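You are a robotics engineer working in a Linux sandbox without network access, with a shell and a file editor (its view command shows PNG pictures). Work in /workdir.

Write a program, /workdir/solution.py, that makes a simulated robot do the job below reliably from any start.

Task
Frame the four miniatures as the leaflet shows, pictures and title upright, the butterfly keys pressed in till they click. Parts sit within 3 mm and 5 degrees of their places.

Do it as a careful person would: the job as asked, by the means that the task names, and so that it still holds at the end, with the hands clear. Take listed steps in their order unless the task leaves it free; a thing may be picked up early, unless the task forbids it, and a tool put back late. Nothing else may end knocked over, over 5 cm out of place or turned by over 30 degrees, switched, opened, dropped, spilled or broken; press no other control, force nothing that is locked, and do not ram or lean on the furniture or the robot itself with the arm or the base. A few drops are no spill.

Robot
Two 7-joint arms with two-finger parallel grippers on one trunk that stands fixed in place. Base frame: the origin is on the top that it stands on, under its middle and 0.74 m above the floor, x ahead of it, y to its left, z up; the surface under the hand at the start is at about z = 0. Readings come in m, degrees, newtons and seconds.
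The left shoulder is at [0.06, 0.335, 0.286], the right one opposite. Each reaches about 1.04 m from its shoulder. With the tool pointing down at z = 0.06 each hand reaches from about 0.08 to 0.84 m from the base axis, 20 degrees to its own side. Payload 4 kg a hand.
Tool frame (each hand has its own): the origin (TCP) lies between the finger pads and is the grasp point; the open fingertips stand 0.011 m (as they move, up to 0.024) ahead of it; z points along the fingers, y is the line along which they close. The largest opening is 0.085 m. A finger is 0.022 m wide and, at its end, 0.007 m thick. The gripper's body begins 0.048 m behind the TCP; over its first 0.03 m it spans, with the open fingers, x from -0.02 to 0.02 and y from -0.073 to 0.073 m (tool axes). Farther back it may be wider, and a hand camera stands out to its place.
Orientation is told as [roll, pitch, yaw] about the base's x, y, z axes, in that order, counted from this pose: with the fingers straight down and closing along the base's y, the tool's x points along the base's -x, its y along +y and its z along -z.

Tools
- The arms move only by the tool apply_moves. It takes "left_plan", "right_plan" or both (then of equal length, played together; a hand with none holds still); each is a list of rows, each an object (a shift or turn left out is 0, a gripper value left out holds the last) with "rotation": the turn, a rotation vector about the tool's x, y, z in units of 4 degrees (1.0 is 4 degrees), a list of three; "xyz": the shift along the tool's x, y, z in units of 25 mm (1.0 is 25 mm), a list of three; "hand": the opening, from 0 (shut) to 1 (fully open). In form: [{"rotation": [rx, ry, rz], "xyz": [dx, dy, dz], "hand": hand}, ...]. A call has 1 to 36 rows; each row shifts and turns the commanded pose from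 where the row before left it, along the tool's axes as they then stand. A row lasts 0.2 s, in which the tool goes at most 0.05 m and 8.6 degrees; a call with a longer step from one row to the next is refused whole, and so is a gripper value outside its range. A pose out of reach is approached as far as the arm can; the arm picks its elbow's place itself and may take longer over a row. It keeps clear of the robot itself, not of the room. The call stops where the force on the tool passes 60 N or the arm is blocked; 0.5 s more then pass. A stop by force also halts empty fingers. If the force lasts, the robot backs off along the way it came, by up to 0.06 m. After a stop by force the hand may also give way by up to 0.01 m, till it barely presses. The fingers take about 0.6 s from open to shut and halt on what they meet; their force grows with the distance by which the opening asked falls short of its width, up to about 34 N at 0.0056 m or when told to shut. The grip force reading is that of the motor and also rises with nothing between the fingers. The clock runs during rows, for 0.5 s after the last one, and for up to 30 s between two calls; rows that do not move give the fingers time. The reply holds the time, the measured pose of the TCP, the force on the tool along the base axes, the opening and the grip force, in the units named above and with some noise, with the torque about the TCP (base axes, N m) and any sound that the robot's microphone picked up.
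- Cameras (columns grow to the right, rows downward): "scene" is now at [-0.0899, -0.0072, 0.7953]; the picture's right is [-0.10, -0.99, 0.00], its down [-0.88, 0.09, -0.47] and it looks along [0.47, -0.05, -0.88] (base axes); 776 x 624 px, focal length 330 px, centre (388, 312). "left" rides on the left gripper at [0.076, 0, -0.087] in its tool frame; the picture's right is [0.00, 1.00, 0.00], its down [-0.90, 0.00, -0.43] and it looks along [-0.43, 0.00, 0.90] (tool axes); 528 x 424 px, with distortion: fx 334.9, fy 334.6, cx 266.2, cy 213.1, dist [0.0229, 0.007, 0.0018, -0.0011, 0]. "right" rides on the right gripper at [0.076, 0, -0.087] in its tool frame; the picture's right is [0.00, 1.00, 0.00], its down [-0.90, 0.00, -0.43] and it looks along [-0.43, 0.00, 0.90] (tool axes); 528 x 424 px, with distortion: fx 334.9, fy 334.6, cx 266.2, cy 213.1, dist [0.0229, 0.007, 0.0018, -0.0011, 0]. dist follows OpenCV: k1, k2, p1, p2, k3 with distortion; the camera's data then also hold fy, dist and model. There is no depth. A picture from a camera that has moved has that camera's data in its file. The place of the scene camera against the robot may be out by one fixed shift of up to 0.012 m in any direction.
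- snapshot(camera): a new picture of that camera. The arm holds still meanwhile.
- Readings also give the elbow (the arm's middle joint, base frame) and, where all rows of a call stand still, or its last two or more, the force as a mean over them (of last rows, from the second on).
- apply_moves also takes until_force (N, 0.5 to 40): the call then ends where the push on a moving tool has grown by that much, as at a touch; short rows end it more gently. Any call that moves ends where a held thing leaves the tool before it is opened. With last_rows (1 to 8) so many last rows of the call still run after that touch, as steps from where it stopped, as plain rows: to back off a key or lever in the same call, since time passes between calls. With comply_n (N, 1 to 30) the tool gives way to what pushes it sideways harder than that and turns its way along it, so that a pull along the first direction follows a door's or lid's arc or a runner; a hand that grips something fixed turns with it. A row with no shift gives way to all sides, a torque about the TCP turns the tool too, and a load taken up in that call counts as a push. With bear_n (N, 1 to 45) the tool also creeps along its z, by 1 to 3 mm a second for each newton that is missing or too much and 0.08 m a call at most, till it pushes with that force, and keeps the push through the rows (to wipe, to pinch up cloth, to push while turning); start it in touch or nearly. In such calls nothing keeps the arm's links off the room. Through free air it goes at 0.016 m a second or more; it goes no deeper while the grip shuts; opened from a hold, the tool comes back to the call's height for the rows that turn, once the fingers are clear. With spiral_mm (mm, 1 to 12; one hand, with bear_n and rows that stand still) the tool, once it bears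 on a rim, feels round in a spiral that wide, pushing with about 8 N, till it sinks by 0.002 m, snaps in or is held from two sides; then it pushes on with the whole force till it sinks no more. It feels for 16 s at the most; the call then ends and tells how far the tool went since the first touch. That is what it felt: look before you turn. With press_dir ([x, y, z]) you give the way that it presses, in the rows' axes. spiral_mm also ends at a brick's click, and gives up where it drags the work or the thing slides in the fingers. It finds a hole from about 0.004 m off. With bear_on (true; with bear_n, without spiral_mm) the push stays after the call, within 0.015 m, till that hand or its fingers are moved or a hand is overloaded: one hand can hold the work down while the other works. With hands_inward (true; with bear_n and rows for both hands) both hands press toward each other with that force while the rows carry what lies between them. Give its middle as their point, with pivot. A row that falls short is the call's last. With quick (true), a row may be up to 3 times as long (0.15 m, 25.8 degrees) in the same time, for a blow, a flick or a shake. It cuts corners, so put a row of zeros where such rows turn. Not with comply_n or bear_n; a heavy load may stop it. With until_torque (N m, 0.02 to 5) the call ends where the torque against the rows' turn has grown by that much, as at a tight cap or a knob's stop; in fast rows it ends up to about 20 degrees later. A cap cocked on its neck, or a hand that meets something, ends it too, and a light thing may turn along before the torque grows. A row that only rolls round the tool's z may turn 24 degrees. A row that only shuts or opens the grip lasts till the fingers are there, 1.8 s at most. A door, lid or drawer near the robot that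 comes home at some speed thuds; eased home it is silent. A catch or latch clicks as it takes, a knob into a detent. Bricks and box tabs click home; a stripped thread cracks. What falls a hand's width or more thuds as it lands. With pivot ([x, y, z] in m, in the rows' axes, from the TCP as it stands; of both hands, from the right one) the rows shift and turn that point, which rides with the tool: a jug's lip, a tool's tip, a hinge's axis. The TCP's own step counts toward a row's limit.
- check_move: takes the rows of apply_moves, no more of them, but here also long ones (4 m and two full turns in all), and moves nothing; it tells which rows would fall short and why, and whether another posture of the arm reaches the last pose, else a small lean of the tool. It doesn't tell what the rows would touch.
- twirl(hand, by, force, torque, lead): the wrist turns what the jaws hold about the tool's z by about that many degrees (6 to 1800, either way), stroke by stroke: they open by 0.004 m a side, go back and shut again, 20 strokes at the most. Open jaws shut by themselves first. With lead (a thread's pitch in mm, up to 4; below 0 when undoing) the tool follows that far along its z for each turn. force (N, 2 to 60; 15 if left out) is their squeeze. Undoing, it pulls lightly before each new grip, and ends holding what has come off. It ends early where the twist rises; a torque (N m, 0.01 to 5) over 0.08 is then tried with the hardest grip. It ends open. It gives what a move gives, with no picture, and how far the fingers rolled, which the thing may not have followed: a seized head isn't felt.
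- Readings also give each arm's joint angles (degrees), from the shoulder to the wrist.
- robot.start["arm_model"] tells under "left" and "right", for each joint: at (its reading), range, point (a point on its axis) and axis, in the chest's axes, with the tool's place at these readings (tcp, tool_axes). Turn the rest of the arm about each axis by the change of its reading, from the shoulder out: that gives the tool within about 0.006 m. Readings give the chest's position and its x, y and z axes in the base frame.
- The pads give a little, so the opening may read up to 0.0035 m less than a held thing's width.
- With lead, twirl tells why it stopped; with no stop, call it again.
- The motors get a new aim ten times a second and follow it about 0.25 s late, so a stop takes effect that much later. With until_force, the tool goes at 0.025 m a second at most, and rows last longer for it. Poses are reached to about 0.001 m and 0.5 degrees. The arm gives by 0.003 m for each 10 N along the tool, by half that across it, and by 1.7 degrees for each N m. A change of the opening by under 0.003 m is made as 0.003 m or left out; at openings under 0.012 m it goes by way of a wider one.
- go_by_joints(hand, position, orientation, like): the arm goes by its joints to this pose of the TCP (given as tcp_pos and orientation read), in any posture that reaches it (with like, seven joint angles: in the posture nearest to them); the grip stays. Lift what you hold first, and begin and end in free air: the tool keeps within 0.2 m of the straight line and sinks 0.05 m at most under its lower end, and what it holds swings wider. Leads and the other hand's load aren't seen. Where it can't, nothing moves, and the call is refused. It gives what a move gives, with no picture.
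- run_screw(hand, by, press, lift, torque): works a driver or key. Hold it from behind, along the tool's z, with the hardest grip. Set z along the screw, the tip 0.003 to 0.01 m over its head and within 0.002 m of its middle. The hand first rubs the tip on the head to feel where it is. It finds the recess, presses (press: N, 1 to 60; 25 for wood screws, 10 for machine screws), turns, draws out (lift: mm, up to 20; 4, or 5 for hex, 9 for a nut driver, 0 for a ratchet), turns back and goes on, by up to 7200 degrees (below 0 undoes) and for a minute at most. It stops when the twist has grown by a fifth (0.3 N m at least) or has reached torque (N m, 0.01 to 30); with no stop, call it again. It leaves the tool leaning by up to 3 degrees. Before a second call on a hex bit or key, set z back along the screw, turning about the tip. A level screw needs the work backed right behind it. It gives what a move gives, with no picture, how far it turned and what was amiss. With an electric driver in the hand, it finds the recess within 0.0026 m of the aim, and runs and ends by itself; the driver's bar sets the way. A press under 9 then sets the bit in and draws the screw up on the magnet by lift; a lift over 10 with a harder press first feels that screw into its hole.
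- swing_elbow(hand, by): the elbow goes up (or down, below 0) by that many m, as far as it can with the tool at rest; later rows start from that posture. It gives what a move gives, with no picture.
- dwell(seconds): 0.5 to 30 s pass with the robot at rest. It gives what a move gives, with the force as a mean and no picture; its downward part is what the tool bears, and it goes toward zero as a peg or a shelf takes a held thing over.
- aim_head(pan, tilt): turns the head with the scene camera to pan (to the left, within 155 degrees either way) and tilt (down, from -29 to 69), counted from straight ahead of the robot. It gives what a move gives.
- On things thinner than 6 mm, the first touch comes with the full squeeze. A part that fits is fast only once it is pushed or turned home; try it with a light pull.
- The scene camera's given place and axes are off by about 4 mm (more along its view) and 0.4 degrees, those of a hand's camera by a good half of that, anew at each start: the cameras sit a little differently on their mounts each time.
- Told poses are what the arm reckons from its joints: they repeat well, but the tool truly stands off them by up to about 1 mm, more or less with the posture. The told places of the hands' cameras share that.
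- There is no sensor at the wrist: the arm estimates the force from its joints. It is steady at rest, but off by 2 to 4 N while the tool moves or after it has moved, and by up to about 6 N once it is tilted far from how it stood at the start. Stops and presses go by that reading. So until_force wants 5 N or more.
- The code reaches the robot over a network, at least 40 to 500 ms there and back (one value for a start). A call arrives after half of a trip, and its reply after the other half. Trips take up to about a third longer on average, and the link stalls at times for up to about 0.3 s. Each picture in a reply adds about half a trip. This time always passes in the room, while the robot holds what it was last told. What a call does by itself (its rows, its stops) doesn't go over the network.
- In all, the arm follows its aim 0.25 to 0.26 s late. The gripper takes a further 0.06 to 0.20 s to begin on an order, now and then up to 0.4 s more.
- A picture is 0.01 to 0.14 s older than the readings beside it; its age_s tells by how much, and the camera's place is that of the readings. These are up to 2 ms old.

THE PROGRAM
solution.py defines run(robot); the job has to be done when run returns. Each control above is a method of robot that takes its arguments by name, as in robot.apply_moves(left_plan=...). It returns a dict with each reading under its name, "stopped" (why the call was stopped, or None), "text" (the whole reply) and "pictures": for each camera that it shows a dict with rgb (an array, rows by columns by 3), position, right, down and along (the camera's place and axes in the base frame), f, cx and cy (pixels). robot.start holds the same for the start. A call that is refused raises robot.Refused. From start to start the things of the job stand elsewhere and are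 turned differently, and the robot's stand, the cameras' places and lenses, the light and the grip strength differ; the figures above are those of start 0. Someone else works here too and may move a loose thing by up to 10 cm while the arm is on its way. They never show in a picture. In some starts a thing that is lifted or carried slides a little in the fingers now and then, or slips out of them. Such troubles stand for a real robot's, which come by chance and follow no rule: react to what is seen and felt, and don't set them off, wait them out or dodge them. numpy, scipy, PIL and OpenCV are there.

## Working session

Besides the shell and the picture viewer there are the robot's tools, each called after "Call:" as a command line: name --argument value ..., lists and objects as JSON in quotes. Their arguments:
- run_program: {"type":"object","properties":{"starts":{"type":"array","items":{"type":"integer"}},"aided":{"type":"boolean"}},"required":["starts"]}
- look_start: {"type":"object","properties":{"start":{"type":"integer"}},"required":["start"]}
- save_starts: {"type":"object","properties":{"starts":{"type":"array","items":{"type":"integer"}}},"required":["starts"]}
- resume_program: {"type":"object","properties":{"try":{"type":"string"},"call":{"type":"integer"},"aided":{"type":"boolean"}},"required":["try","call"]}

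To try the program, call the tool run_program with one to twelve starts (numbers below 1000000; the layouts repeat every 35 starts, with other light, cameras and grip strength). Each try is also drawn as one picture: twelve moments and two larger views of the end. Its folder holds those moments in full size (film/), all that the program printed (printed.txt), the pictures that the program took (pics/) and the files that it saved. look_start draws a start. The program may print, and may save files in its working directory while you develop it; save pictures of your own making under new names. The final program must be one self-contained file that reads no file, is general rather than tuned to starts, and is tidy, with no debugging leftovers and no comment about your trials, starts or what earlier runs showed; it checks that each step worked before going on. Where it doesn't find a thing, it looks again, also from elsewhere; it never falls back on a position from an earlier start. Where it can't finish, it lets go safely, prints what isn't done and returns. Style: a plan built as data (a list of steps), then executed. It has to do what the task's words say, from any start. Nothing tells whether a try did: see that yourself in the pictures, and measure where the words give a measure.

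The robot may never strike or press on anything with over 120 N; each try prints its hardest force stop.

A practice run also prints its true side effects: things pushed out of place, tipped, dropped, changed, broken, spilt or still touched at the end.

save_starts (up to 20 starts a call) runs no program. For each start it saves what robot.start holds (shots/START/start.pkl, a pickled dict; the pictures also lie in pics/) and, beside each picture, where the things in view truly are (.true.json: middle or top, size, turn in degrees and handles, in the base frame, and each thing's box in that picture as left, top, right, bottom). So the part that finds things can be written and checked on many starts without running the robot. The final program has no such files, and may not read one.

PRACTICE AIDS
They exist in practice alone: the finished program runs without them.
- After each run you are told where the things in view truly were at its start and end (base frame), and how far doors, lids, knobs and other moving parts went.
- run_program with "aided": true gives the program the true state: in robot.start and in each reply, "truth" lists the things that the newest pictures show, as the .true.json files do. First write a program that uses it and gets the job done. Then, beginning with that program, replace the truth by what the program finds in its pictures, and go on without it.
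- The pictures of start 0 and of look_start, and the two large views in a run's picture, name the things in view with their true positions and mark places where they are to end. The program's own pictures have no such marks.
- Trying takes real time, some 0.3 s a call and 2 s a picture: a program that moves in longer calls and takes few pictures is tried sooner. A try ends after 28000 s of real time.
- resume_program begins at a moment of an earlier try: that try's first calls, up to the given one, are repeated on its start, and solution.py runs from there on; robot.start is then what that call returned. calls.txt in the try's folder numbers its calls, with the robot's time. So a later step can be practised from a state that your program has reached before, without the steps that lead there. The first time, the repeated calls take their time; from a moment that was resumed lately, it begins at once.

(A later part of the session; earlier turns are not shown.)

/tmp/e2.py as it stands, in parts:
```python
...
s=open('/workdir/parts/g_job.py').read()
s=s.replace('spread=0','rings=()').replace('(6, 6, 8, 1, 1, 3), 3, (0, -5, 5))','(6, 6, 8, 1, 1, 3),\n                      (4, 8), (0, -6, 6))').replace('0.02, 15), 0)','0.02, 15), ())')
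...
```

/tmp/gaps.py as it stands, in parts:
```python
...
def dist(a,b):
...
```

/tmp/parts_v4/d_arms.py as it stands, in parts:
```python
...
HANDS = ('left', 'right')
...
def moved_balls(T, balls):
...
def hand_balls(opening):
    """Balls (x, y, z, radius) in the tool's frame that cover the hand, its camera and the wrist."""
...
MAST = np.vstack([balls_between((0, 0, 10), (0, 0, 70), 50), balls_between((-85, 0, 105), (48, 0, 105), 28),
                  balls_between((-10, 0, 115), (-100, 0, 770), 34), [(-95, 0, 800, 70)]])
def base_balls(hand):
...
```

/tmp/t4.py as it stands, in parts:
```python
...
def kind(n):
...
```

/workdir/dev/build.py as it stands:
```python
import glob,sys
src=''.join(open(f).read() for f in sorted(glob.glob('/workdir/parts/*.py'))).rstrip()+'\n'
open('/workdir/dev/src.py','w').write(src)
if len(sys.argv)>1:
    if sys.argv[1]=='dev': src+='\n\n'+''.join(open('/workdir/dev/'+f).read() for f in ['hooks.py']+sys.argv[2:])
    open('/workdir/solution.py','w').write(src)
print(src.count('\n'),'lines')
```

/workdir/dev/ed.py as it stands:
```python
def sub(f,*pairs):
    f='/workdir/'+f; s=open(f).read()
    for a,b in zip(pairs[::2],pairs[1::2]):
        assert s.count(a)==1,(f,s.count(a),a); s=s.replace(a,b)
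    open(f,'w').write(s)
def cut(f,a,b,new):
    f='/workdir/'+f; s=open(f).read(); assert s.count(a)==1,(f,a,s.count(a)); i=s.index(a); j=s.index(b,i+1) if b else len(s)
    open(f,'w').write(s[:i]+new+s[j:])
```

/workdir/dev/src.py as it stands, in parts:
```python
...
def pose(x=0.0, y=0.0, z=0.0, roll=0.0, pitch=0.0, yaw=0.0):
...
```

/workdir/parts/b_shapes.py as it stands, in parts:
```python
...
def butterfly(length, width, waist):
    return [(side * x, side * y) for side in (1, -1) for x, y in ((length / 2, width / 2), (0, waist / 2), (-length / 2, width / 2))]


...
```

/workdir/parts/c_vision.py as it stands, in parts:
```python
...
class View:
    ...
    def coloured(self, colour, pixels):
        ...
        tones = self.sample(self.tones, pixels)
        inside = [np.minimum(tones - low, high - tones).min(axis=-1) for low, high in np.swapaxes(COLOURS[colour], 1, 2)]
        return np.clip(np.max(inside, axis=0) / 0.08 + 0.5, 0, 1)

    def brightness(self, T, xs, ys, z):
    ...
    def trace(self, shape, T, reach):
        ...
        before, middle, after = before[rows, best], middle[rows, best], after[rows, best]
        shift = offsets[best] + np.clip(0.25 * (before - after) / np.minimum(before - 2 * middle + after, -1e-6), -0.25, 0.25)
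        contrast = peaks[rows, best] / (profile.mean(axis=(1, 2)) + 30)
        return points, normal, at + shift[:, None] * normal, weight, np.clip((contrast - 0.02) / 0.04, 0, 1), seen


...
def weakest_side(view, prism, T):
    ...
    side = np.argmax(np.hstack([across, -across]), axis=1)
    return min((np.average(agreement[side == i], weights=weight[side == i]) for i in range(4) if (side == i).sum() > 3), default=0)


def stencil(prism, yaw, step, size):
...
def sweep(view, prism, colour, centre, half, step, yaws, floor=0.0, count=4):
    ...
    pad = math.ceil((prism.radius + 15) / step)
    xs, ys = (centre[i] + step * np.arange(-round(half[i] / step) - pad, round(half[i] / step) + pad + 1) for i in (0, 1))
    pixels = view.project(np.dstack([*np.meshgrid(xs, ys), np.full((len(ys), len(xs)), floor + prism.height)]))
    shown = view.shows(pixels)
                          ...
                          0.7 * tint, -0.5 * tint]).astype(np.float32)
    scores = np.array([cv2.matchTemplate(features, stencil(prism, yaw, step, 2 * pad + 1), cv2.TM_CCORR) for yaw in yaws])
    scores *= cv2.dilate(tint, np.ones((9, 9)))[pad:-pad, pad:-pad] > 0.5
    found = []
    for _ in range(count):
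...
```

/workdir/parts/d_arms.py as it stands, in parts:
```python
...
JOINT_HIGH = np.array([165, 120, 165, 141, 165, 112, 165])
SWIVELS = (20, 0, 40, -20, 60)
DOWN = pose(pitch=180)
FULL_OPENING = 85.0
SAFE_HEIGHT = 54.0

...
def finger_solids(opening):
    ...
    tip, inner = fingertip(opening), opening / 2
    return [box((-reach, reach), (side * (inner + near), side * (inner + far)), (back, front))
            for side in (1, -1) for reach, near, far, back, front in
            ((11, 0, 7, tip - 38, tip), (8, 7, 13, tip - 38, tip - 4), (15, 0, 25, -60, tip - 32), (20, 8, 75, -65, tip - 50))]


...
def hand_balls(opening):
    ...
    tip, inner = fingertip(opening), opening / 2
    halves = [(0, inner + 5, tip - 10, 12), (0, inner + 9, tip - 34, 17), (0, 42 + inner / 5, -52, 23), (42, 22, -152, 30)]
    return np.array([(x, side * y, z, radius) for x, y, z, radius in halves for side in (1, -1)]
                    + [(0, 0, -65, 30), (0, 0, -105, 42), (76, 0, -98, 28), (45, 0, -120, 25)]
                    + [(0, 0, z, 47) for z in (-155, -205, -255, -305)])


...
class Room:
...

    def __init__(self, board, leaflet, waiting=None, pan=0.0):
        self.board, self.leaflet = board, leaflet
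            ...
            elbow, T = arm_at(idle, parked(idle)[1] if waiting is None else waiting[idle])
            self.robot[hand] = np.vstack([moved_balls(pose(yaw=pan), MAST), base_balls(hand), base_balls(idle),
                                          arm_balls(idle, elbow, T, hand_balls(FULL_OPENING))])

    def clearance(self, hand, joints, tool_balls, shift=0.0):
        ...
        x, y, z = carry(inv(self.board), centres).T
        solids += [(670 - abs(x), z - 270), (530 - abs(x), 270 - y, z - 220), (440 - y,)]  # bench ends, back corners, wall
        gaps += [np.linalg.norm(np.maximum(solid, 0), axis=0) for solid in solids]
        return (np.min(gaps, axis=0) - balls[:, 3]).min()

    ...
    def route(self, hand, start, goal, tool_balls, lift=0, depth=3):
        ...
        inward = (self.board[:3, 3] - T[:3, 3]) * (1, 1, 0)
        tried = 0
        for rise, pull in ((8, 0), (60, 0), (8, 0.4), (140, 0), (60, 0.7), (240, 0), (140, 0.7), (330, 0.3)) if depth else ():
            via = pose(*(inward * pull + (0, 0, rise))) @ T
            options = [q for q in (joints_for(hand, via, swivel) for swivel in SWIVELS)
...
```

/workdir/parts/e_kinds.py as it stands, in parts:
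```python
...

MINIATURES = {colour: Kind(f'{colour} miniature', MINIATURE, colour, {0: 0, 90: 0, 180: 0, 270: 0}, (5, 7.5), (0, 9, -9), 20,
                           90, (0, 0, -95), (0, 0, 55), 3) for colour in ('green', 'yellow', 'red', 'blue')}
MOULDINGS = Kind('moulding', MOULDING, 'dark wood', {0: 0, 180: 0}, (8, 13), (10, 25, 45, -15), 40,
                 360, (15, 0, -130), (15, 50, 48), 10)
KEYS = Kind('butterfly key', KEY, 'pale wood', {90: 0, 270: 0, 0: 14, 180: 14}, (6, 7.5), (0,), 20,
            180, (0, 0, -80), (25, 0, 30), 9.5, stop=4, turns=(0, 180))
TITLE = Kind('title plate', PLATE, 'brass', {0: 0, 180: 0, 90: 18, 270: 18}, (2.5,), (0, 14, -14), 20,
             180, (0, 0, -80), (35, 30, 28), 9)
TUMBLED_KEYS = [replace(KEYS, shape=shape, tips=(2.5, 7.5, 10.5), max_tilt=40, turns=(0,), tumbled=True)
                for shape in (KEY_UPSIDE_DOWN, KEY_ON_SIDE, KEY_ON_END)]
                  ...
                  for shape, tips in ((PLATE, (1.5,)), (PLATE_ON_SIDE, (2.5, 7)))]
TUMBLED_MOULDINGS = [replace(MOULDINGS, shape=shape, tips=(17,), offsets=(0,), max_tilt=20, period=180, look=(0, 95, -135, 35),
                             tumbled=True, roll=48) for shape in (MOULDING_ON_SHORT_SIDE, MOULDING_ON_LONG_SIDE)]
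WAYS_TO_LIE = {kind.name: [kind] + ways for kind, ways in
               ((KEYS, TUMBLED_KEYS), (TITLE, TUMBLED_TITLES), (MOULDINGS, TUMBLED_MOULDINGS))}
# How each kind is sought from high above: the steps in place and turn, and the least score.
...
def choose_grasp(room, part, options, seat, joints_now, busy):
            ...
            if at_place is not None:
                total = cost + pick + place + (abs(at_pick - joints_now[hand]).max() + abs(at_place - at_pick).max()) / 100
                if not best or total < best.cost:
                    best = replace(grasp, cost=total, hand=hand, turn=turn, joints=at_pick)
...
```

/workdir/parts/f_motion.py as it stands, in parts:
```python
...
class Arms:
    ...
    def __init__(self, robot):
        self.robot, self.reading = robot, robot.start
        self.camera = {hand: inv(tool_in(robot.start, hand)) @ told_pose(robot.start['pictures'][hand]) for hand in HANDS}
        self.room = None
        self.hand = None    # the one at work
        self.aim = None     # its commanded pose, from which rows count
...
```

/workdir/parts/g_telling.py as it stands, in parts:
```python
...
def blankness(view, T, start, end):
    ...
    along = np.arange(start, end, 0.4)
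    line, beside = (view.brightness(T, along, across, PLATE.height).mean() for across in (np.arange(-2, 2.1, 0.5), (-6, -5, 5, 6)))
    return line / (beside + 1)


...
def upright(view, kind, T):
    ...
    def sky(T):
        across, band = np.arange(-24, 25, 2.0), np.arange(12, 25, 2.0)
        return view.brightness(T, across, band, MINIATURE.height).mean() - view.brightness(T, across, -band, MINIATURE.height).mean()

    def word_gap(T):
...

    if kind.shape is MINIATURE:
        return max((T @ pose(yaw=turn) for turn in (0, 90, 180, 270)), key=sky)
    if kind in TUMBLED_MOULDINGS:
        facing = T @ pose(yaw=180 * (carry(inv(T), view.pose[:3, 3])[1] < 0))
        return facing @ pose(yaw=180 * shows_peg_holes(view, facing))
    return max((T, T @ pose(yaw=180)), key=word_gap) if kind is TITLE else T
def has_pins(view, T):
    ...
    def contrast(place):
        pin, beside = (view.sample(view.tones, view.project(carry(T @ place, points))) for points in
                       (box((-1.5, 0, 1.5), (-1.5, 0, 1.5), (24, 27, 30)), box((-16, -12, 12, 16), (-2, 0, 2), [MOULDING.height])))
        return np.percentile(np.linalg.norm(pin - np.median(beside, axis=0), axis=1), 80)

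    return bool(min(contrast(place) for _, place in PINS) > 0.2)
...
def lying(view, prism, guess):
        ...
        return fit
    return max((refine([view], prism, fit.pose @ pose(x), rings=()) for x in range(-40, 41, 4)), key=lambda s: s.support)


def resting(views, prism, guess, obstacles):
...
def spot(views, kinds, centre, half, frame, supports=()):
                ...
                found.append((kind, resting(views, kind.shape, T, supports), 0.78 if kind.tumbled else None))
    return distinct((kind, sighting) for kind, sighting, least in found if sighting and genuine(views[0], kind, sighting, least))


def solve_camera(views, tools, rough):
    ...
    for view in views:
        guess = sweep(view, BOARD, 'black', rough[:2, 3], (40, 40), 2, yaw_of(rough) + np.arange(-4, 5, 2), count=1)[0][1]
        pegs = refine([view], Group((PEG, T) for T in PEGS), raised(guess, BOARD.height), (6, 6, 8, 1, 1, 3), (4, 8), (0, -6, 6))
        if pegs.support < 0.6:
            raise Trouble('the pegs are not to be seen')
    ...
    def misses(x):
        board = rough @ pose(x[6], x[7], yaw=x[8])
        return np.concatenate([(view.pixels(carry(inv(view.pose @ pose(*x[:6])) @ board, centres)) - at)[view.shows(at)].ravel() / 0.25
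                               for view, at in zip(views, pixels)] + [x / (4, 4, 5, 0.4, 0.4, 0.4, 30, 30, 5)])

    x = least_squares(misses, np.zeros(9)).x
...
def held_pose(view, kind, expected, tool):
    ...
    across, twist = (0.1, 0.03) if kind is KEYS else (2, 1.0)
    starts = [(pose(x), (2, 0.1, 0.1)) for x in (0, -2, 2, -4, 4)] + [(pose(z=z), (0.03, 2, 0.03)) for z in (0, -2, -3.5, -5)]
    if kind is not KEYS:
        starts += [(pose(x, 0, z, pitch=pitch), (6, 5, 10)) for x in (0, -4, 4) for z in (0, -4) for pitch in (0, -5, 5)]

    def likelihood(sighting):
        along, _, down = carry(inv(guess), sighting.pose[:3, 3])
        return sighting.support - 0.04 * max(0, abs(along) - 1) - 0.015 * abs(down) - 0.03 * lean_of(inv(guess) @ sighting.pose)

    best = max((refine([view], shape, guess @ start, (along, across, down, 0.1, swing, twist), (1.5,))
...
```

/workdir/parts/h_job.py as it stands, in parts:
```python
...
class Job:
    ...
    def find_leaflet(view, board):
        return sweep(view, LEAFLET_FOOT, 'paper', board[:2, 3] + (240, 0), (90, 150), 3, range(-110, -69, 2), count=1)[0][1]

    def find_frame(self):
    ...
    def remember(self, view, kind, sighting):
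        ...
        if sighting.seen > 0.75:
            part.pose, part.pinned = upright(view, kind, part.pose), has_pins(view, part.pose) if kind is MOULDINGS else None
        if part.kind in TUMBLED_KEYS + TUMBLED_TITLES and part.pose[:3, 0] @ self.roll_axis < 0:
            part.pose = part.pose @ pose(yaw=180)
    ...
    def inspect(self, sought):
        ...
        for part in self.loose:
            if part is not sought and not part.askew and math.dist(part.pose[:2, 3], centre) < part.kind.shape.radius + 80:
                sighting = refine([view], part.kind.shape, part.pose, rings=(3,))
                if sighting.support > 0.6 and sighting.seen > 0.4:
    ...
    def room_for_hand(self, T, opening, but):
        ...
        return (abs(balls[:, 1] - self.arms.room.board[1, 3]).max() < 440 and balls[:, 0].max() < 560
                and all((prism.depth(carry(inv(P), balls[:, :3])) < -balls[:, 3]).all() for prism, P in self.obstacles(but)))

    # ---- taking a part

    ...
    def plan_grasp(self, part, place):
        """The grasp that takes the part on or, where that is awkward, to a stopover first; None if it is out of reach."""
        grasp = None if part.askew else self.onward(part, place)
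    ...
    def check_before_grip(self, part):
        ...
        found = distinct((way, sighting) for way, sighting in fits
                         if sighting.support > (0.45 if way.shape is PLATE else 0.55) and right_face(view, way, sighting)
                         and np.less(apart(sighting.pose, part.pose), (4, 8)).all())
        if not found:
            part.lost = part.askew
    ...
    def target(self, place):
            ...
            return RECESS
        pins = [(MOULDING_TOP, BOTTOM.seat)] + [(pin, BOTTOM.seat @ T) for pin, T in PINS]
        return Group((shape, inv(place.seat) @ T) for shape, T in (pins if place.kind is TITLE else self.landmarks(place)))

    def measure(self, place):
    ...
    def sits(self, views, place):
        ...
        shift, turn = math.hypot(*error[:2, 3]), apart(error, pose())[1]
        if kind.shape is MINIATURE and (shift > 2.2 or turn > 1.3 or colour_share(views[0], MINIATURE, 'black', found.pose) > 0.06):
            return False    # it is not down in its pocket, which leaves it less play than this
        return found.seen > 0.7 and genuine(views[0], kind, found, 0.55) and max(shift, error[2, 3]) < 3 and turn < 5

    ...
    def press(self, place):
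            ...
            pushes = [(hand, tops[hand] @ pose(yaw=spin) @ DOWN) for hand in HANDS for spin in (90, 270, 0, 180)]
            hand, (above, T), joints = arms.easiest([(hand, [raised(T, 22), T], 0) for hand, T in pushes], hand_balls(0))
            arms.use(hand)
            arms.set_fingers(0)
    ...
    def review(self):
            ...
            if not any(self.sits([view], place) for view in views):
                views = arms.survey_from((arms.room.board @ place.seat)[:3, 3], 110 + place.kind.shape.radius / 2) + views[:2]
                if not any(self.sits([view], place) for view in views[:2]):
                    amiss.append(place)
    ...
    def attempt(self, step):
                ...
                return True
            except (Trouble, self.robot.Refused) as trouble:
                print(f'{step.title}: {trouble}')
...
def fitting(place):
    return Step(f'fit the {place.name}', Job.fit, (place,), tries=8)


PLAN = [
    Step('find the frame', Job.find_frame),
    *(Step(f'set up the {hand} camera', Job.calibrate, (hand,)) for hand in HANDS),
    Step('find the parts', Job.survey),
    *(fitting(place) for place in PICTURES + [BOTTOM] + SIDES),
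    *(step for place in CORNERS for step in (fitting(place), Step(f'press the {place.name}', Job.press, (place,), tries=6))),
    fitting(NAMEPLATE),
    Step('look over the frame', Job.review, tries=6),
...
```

```bash
cd /workdir && cp -r parts /tmp/parts_before_tidy && python3 - <<'E'
import sys; sys.path.insert(0,'dev')
from ed import sub
sub('parts/b_shapes.py',
"""    return [(side * x, side * y) for side in (1, -1) for x, y in ((length / 2, width / 2), (0, waist / 2), (-length / 2, width / 2))]
""",
"""    upper = [(length / 2, width / 2), (0, waist / 2), (-length / 2, width / 2)]
    return upper + [(-x, -y) for x, y in upper]
""")
sub('parts/c_vision.py',
"""        inside = [np.minimum(tones - low, high - tones).min(axis=-1) for low, high in np.swapaxes(COLOURS[colour], 1, 2)]
""",
"""        inside = [np.minimum(tones - low, high - tones).min(axis=-1)
                  for low, high in np.swapaxes(COLOURS[colour], 1, 2)]
""",
"""        shift = offsets[best] + np.clip(0.25 * (before - after) / np.minimum(before - 2 * middle + after, -1e-6), -0.25, 0.25)
""",
"""        curvature = np.minimum(before - 2 * middle + after, -1e-6)
        shift = offsets[best] + np.clip(0.25 * (before - after) / curvature, -0.25, 0.25)
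""",
"""    return min((np.average(agreement[side == i], weights=weight[side == i]) for i in range(4) if (side == i).sum() > 3), default=0)
""",
"""    return min((np.average(agreement[side == i], weights=weight[side == i])
                for i in range(4) if (side == i).sum() > 3), default=0)
""",
"""    xs, ys = (centre[i] + step * np.arange(-round(half[i] / step) - pad, round(half[i] / step) + pad + 1) for i in (0, 1))
""",
"""    reach = [round(extent / step) + pad for extent in half]
    xs, ys = (centre[i] + step * np.arange(-reach[i], reach[i] + 1) for i in (0, 1))
""",
"""    scores = np.array([cv2.matchTemplate(features, stencil(prism, yaw, step, 2 * pad + 1), cv2.TM_CCORR) for yaw in yaws])
""",
"""    scores = np.array([cv2.matchTemplate(features, stencil(prism, yaw, step, 2 * pad + 1), cv2.TM_CCORR)
                       for yaw in yaws])
""")
sub('parts/d_arms.py',
"""    return [box((-reach, reach), (side * (inner + near), side * (inner + far)), (back, front))
            for side in (1, -1) for reach, near, far, back, front in
            ((11, 0, 7, tip - 38, tip), (8, 7, 13, tip - 38, tip - 4), (15, 0, 25, -60, tip - 32), (20, 8, 75, -65, tip - 50))]
""",
"""    blocks = ((11, 0, 7, tip - 38, tip), (8, 7, 13, tip - 38, tip - 4),
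              (15, 0, 25, -60, tip - 32), (20, 8, 75, -65, tip - 50))
    return [box((-reach, reach), (side * (inner + near), side * (inner + far)), (back, front))
            for side in (1, -1) for reach, near, far, back, front in blocks]
""",
"""    halves = [(0, inner + 5, tip - 10, 12), (0, inner + 9, tip - 34, 17), (0, 42 + inner / 5, -52, 23), (42, 22, -152, 30)]
""",
"""    halves = [(0, inner + 5, tip - 10, 12), (0, inner + 9, tip - 34, 17),
              (0, 42 + inner / 5, -52, 23), (42, 22, -152, 30)]
""",
"""        solids += [(670 - abs(x), z - 270), (530 - abs(x), 270 - y, z - 220), (440 - y,)]  # bench ends, back corners, wall
""",
"""        # What stands at the bench's ends and in its back corners, and the wall behind it.
        solids += [(670 - abs(x), z - 270), (530 - abs(x), 270 - y, z - 220), (440 - y,)]
""",
"""        tried = 0
        for rise, pull in ((8, 0), (60, 0), (8, 0.4), (140, 0), (60, 0.7), (240, 0), (140, 0.7), (330, 0.3)) if depth else ():
""",
"""        tried = 0
        for rise, pull in DETOURS if depth else ():
""",
"""SWIVELS = (20, 0, 40, -20, 60)
""",
"""SWIVELS = (20, 0, 40, -20, 60)
# Stops tried halfway along a blocked way: how far above it, and which share of the way towards the frame.
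DETOURS = ((8, 0), (60, 0), (8, 0.4), (140, 0), (60, 0.7), (240, 0), (140, 0.7), (330, 0.3))
""",
"waiting=None, pan=0.0)","waiting=None)",
"moved_balls(pose(yaw=pan), MAST), base_balls(hand)","MAST, base_balls(hand)")
sub('parts/e_kinds.py',
"""MINIATURES = {colour: Kind(f'{colour} miniature', MINIATURE, colour, {0: 0, 90: 0, 180: 0, 270: 0}, (5, 7.5), (0, 9, -9), 20,
                           90, (0, 0, -95), (0, 0, 55), 3) for colour in ('green', 'yellow', 'red', 'blue')}
MOULDINGS = Kind('moulding', MOULDING, 'dark wood', {0: 0, 180: 0}, (8, 13), (10, 25, 45, -15), 40,
                 360, (15, 0, -130), (15, 50, 48), 10)
KEYS = Kind('butterfly key', KEY, 'pale wood', {90: 0, 270: 0, 0: 14, 180: 14}, (6, 7.5), (0,), 20,
            180, (0, 0, -80), (25, 0, 30), 9.5, stop=4, turns=(0, 180))
TITLE = Kind('title plate', PLATE, 'brass', {0: 0, 180: 0, 90: 18, 270: 18}, (2.5,), (0, 14, -14), 20,
             180, (0, 0, -80), (35, 30, 28), 9)
""",
"""MINIATURES = {colour: Kind(f'{colour} miniature', MINIATURE, colour, spins={0: 0, 90: 0, 180: 0, 270: 0},
                           tips=(5, 7.5), offsets=(0, 9, -9), max_tilt=20, period=90,
                           look=(0, 0, -95), hover=(0, 0, 55), entry=3)
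              for colour in ('green', 'yellow', 'red', 'blue')}
MOULDINGS = Kind('moulding', MOULDING, 'dark wood', spins={0: 0, 180: 0},
                 tips=(8, 13), offsets=(10, 25, 45, -15), max_tilt=40, period=360,
                 look=(15, 0, -130), hover=(15, 50, 48), entry=10)
KEYS = Kind('butterfly key', KEY, 'pale wood', spins={90: 0, 270: 0, 0: 14, 180: 14},
            tips=(6, 7.5), offsets=(0,), max_tilt=20, period=180,
            look=(0, 0, -80), hover=(25, 0, 30), entry=9.5, stop=4, turns=(0, 180))
TITLE = Kind('title plate', PLATE, 'brass', spins={0: 0, 180: 0, 90: 18, 270: 18},
             tips=(2.5,), offsets=(0, 14, -14), max_tilt=20, period=180,
             look=(0, 0, -80), hover=(35, 30, 28), entry=9)
""",
"""TUMBLED_MOULDINGS = [replace(MOULDINGS, shape=shape, tips=(17,), offsets=(0,), max_tilt=20, period=180, look=(0, 95, -135, 35),
                             tumbled=True, roll=48) for shape in (MOULDING_ON_SHORT_SIDE, MOULDING_ON_LONG_SIDE)]
""",
"""TUMBLED_MOULDINGS = [replace(MOULDINGS, shape=shape, tips=(17,), offsets=(0,), max_tilt=20, period=180,
                             look=(0, 95, -135, 35), tumbled=True, roll=48)
                     for shape in (MOULDING_ON_SHORT_SIDE, MOULDING_ON_LONG_SIDE)]
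""",
"""                total = cost + pick + place + (abs(at_pick - joints_now[hand]).max() + abs(at_place - at_pick).max()) / 100
""",
"""                travel = abs(at_pick - joints_now[hand]).max() + abs(at_place - at_pick).max()
                total = cost + pick + place + travel / 100
""")
sub('parts/f_motion.py',
"""        self.camera = {hand: inv(tool_in(robot.start, hand)) @ told_pose(robot.start['pictures'][hand]) for hand in HANDS}
""",
"""        self.camera = {hand: inv(tool_in(robot.start, hand)) @ told_pose(robot.start['pictures'][hand])
                       for hand in HANDS}
""")
sub('parts/g_telling.py',
"""    line, beside = (view.brightness(T, along, across, PLATE.height).mean() for across in (np.arange(-2, 2.1, 0.5), (-6, -5, 5, 6)))
""",
"""    line, beside = (view.brightness(T, along, across, PLATE.height).mean()
                    for across in (np.arange(-2, 2.1, 0.5), (-6, -5, 5, 6)))
""",
"""        return view.brightness(T, across, band, MINIATURE.height).mean() - view.brightness(T, across, -band, MINIATURE.height).mean()
""",
"""        upper, lower = (view.brightness(T, across, side * band, MINIATURE.height).mean() for side in (1, -1))
        return upper - lower
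""",
"""        pin, beside = (view.sample(view.tones, view.project(carry(T @ place, points))) for points in
                       (box((-1.5, 0, 1.5), (-1.5, 0, 1.5), (24, 27, 30)), box((-16, -12, 12, 16), (-2, 0, 2), [MOULDING.height])))
""",
"""        pin, beside = (view.sample(view.tones, view.project(carry(T @ place, points)))
                       for points in (box((-1.5, 0, 1.5), (-1.5, 0, 1.5), (24, 27, 30)),
                                      box((-16, -12, 12, 16), (-2, 0, 2), [MOULDING.height])))
""",
"""    return max((refine([view], prism, fit.pose @ pose(x), rings=()) for x in range(-40, 41, 4)), key=lambda s: s.support)
""",
"""    return max((refine([view], prism, fit.pose @ pose(x), rings=()) for x in range(-40, 41, 4)),
               key=lambda sighting: sighting.support)
""",
"""    return distinct((kind, sighting) for kind, sighting, least in found if sighting and genuine(views[0], kind, sighting, least))
""",
"""    return distinct((kind, sighting) for kind, sighting, least in found
                    if sighting and genuine(views[0], kind, sighting, least))
""",
"""        guess = sweep(view, BOARD, 'black', rough[:2, 3], (40, 40), 2, yaw_of(rough) + np.arange(-4, 5, 2), count=1)[0][1]
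        pegs = refine([view], Group((PEG, T) for T in PEGS), raised(guess, BOARD.height), (6, 6, 8, 1, 1, 3), (4, 8), (0, -6, 6))
""",
"""        yaws = yaw_of(rough) + np.arange(-4, 5, 2)
        guess = raised(sweep(view, BOARD, 'black', rough[:2, 3], (40, 40), 2, yaws, count=1)[0][1], BOARD.height)
        pegs = refine([view], Group((PEG, T) for T in PEGS), guess, (6, 6, 8, 1, 1, 3), (4, 8), (0, -6, 6))
""",
"""        board = rough @ pose(x[6], x[7], yaw=x[8])
        return np.concatenate([(view.pixels(carry(inv(view.pose @ pose(*x[:6])) @ board, centres)) - at)[view.shows(at)].ravel() / 0.25
                               for view, at in zip(views, pixels)] + [x / (4, 4, 5, 0.4, 0.4, 0.4, 30, 30, 5)])
""",
"""        points = carry(rough @ pose(x[6], x[7], yaw=x[8]), centres)
        errors = [(view.pixels(carry(inv(view.pose @ pose(*x[:6])), points)) - at)[view.shows(at)].ravel()
                  for view, at in zip(views, pixels)]
        return np.concatenate([np.concatenate(errors) / 0.25, x / (4, 4, 5, 0.4, 0.4, 0.4, 30, 30, 5)])
""",
"""    starts = [(pose(x), (2, 0.1, 0.1)) for x in (0, -2, 2, -4, 4)] + [(pose(z=z), (0.03, 2, 0.03)) for z in (0, -2, -3.5, -5)]
    if kind is not KEYS:
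        starts += [(pose(x, 0, z, pitch=pitch), (6, 5, 10)) for x in (0, -4, 4) for z in (0, -4) for pitch in (0, -5, 5)]
""",
"""    starts = [(pose(x), (2, 0.1, 0.1)) for x in (0, -2, 2, -4, 4)]
    starts += [(pose(z=z), (0.03, 2, 0.03)) for z in (0, -2, -3.5, -5)]
    if kind is not KEYS:
        starts += [(pose(x, 0, z, pitch=pitch), (6, 5, 10))
                   for x in (0, -4, 4) for z in (0, -4) for pitch in (0, -5, 5)]
""",
"""        along, _, down = carry(inv(guess), sighting.pose[:3, 3])
        return sighting.support - 0.04 * max(0, abs(along) - 1) - 0.015 * abs(down) - 0.03 * lean_of(inv(guess) @ sighting.pose)
""",
"""        slip = inv(guess) @ sighting.pose
        along, _, down = abs(slip[:3, 3])
        return sighting.support - 0.04 * max(0, along - 1) - 0.015 * down - 0.03 * lean_of(slip)
""")
sub('parts/h_job.py',
"""        return sweep(view, LEAFLET_FOOT, 'paper', board[:2, 3] + (240, 0), (90, 150), 3, range(-110, -69, 2), count=1)[0][1]
""",
"""        behind = board[:2, 3] + (240, 0)
        return sweep(view, LEAFLET_FOOT, 'paper', behind, (90, 150), 3, range(-110, -69, 2), count=1)[0][1]
""",
"""            part.pose, part.pinned = upright(view, kind, part.pose), has_pins(view, part.pose) if kind is MOULDINGS else None
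""",
"""            part.pinned = has_pins(view, part.pose) if kind is MOULDINGS else None
            part.pose = upright(view, kind, part.pose)
""",
"""            if part is not sought and not part.askew and math.dist(part.pose[:2, 3], centre) < part.kind.shape.radius + 80:
""",
"""            near = math.dist(part.pose[:2, 3], centre) < part.kind.shape.radius + 80
            if near and part is not sought and not part.askew:
""",
"""                and all((prism.depth(carry(inv(P), balls[:, :3])) < -balls[:, 3]).all() for prism, P in self.obstacles(but)))
""",
"""                and all((prism.depth(carry(inv(P), balls[:, :3])) < -balls[:, 3]).all()
                        for prism, P in self.obstacles(but)))
""",
'''"""The grasp that takes the part on or, where that is awkward, to a stopover first; None if it is out of reach."""''',
'''"""The grasp that takes the part on or, where that is awkward, to a stopover; None if it is out of reach."""''',
"""                         if sighting.support > (0.45 if way.shape is PLATE else 0.55) and right_face(view, way, sighting)
                         and np.less(apart(sighting.pose, part.pose), (4, 8)).all())
""",
"""                         if sighting.support > (0.45 if way.shape is PLATE else 0.55)
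                         and right_face(view, way, sighting) and np.less(apart(sighting.pose, part.pose), (4, 8)).all())
""",
"""        pins = [(MOULDING_TOP, BOTTOM.seat)] + [(pin, BOTTOM.seat @ T) for pin, T in PINS]
        return Group((shape, inv(place.seat) @ T) for shape, T in (pins if place.kind is TITLE else self.landmarks(place)))
""",
"""        if place.kind is TITLE:
            marks = [(MOULDING_TOP, BOTTOM.seat)] + [(pin, BOTTOM.seat @ T) for pin, T in PINS]
        else:
            marks = self.landmarks(place)
        return Group((shape, inv(place.seat) @ T) for shape, T in marks)
""",
"""        if kind.shape is MINIATURE and (shift > 2.2 or turn > 1.3 or colour_share(views[0], MINIATURE, 'black', found.pose) > 0.06):
            return False    # it is not down in its pocket, which leaves it less play than this
""",
"""        if kind.shape is MINIATURE:
            # Down in its pocket it has less play than this, and none of the black back shows within its outline.
            if shift > 2.2 or turn > 1.3 or colour_share(views[0], MINIATURE, 'black', found.pose) > 0.06:
                return False
""",
"""            hand, (above, T), joints = arms.easiest([(hand, [raised(T, 22), T], 0) for hand, T in pushes], hand_balls(0))
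""",
"""            options = [(hand, [raised(T, 22), T], 0) for hand, T in pushes]
            hand, (above, T), joints = arms.easiest(options, hand_balls(0))
""",
"""                views = arms.survey_from((arms.room.board @ place.seat)[:3, 3], 110 + place.kind.shape.radius / 2) + views[:2]
""",
"""                seat = arms.room.board @ place.seat
                views = arms.survey_from(seat[:3, 3], 110 + place.kind.shape.radius / 2) + views[:2]
""",
"""    return Step(f'fit the {place.name}', Job.fit, (place,), tries=8)
""",
"""    return Step(f'fit the {place.name}', Job.fit, (place,), tries=8)


def pressing(place):
    return Step(f'press the {place.name}', Job.press, (place,), tries=6)
""",
"""    *(step for place in CORNERS for step in (fitting(place), Step(f'press the {place.name}', Job.press, (place,), tries=6))),
""",
"""    *(step for place in CORNERS for step in (fitting(place), pressing(place))),
""")
E
awk 'length>120{print FILENAME":"FNR": "length}' parts/*.py; python3 dev/build.py dev && python3 dev/smoke.py
```

```text
1767 lines
158 {'held_pose', 'resting', 'right_face', 'lying'}
     fit held moulding [298.33, -58.6, 61.39, 0.19, -0.16, -90.01] d [2.68, -0.07, -1.59, -0.01, -0.06, -0.11] sup 0.78 seen 0.58
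UNDEFINED x top
UNDEFINED up top
UNDEFINED side top
UNDEFINED colour top
UNDEFINED shape top
UNDEFINED tips top
UNDEFINED kind top
UNDEFINED ways top
UNDEFINED y top
UNDEFINED name top
UNDEFINED turn top
UNDEFINED k top
UNDEFINED v top
butterfly key 13 left cost 21 [ 176. -150.    5.   70.    0.  -90.] 0.3s
butterfly key 13 left cost 18 [440. 216.   5.  70.   0.   0.] 0.1s
butterfly key 12.4 left cost 16 [ 164. -270.    6.   70.    0.   90.] 0.5s
butterfly key 12.4 left cost 18 [440. 216.   6.  70.   0.   0.] 0.0s
butterfly key 22 left cost 16 [ 160. -270.    6.   70.    0.   90.] 0.4s
butterfly key 22 left cost 18 [440. 220.   6.  70.   0.   0.] 0.0s
title plate 9 left cost 20 [ 215. -314.    8.   70.    0. -180.] 0.3s
title plate 9 left cost 18 [440. 214.   8.  70.   0.   0.] 0.0s
title plate 18 left cost 21 [ 178. -150.    4.   70.    0.  -90.] 0.1s
title plate 18 left cost 18 [440. 218.   4.  70.   0.   0.] 0.0s
moulding 32 right cost 8 [ 205. -344.    8.   48.    0.   60.] 0.4s bench 0.0 [  1.  28.   9.  42.  14.  80.  91. 123.]
moulding 32 right cost 10 [ 205. -344.    8.   48.    0.   60.] 0.4s bench 0.0 [ 28.   1.  42.   9.  80.  14. 123.  91.]
moulding 32 right cost 8 [170. -70.   0.   0.   0.  90.] 6.2s bench 0.0 [ 15.  15.  34.  34.  70.  70. 163. 163.]
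moulding 32 right cost 8 [ 205. -344.    8.   48.    0.   60.] 0.4s bench 0.0 [  1.  28.   9.  42.  14.  80.  91. 123.]
moulding 32 right cost 10 [ 205. -344.    8.   48.    0.   60.] 0.4s bench 0.0 [ 28.   1.  42.   9.  80.  14. 123.  91.]
moulding 32 right cost 8 [170. -70.   0.   0.   0.  90.] 6.4s bench 0.0 [ 15.  15.  34.  34.  70.  70. 163. 163.]
```

```bash
cd /workdir && python3 - <<'E'
import sys; sys.path.insert(0,'dev')
from ed import sub
sub('parts/h_job.py',"except (Trouble, self.robot.Refused) as trouble:","except (Trouble, self.robot.Refused, ValueError, cv2.error) as trouble:")
E
python3 dev/build.py dev && python3 dev/smoke.py | grep -v ' top$' | head -4; grep -n -i -E 'start [0-9]|trial|debug|earlier|TODO|truth' parts/*.py
```

```text
1767 lines
158 {'resting', 'lying', 'held_pose', 'right_face'}
     fit held moulding [298.33, -58.6, 61.39, 0.19, -0.16, -90.01] d [2.68, -0.07, -1.59, -0.01, -0.06, -0.11] sup 0.78 seen 0.58
butterfly key 13 left cost 21 [ 176. -150.    5.   70.    0.  -90.] 0.2s
butterfly key 13 left cost 18 [440. 216.   5.  70.   0.   0.] 0.0s
```

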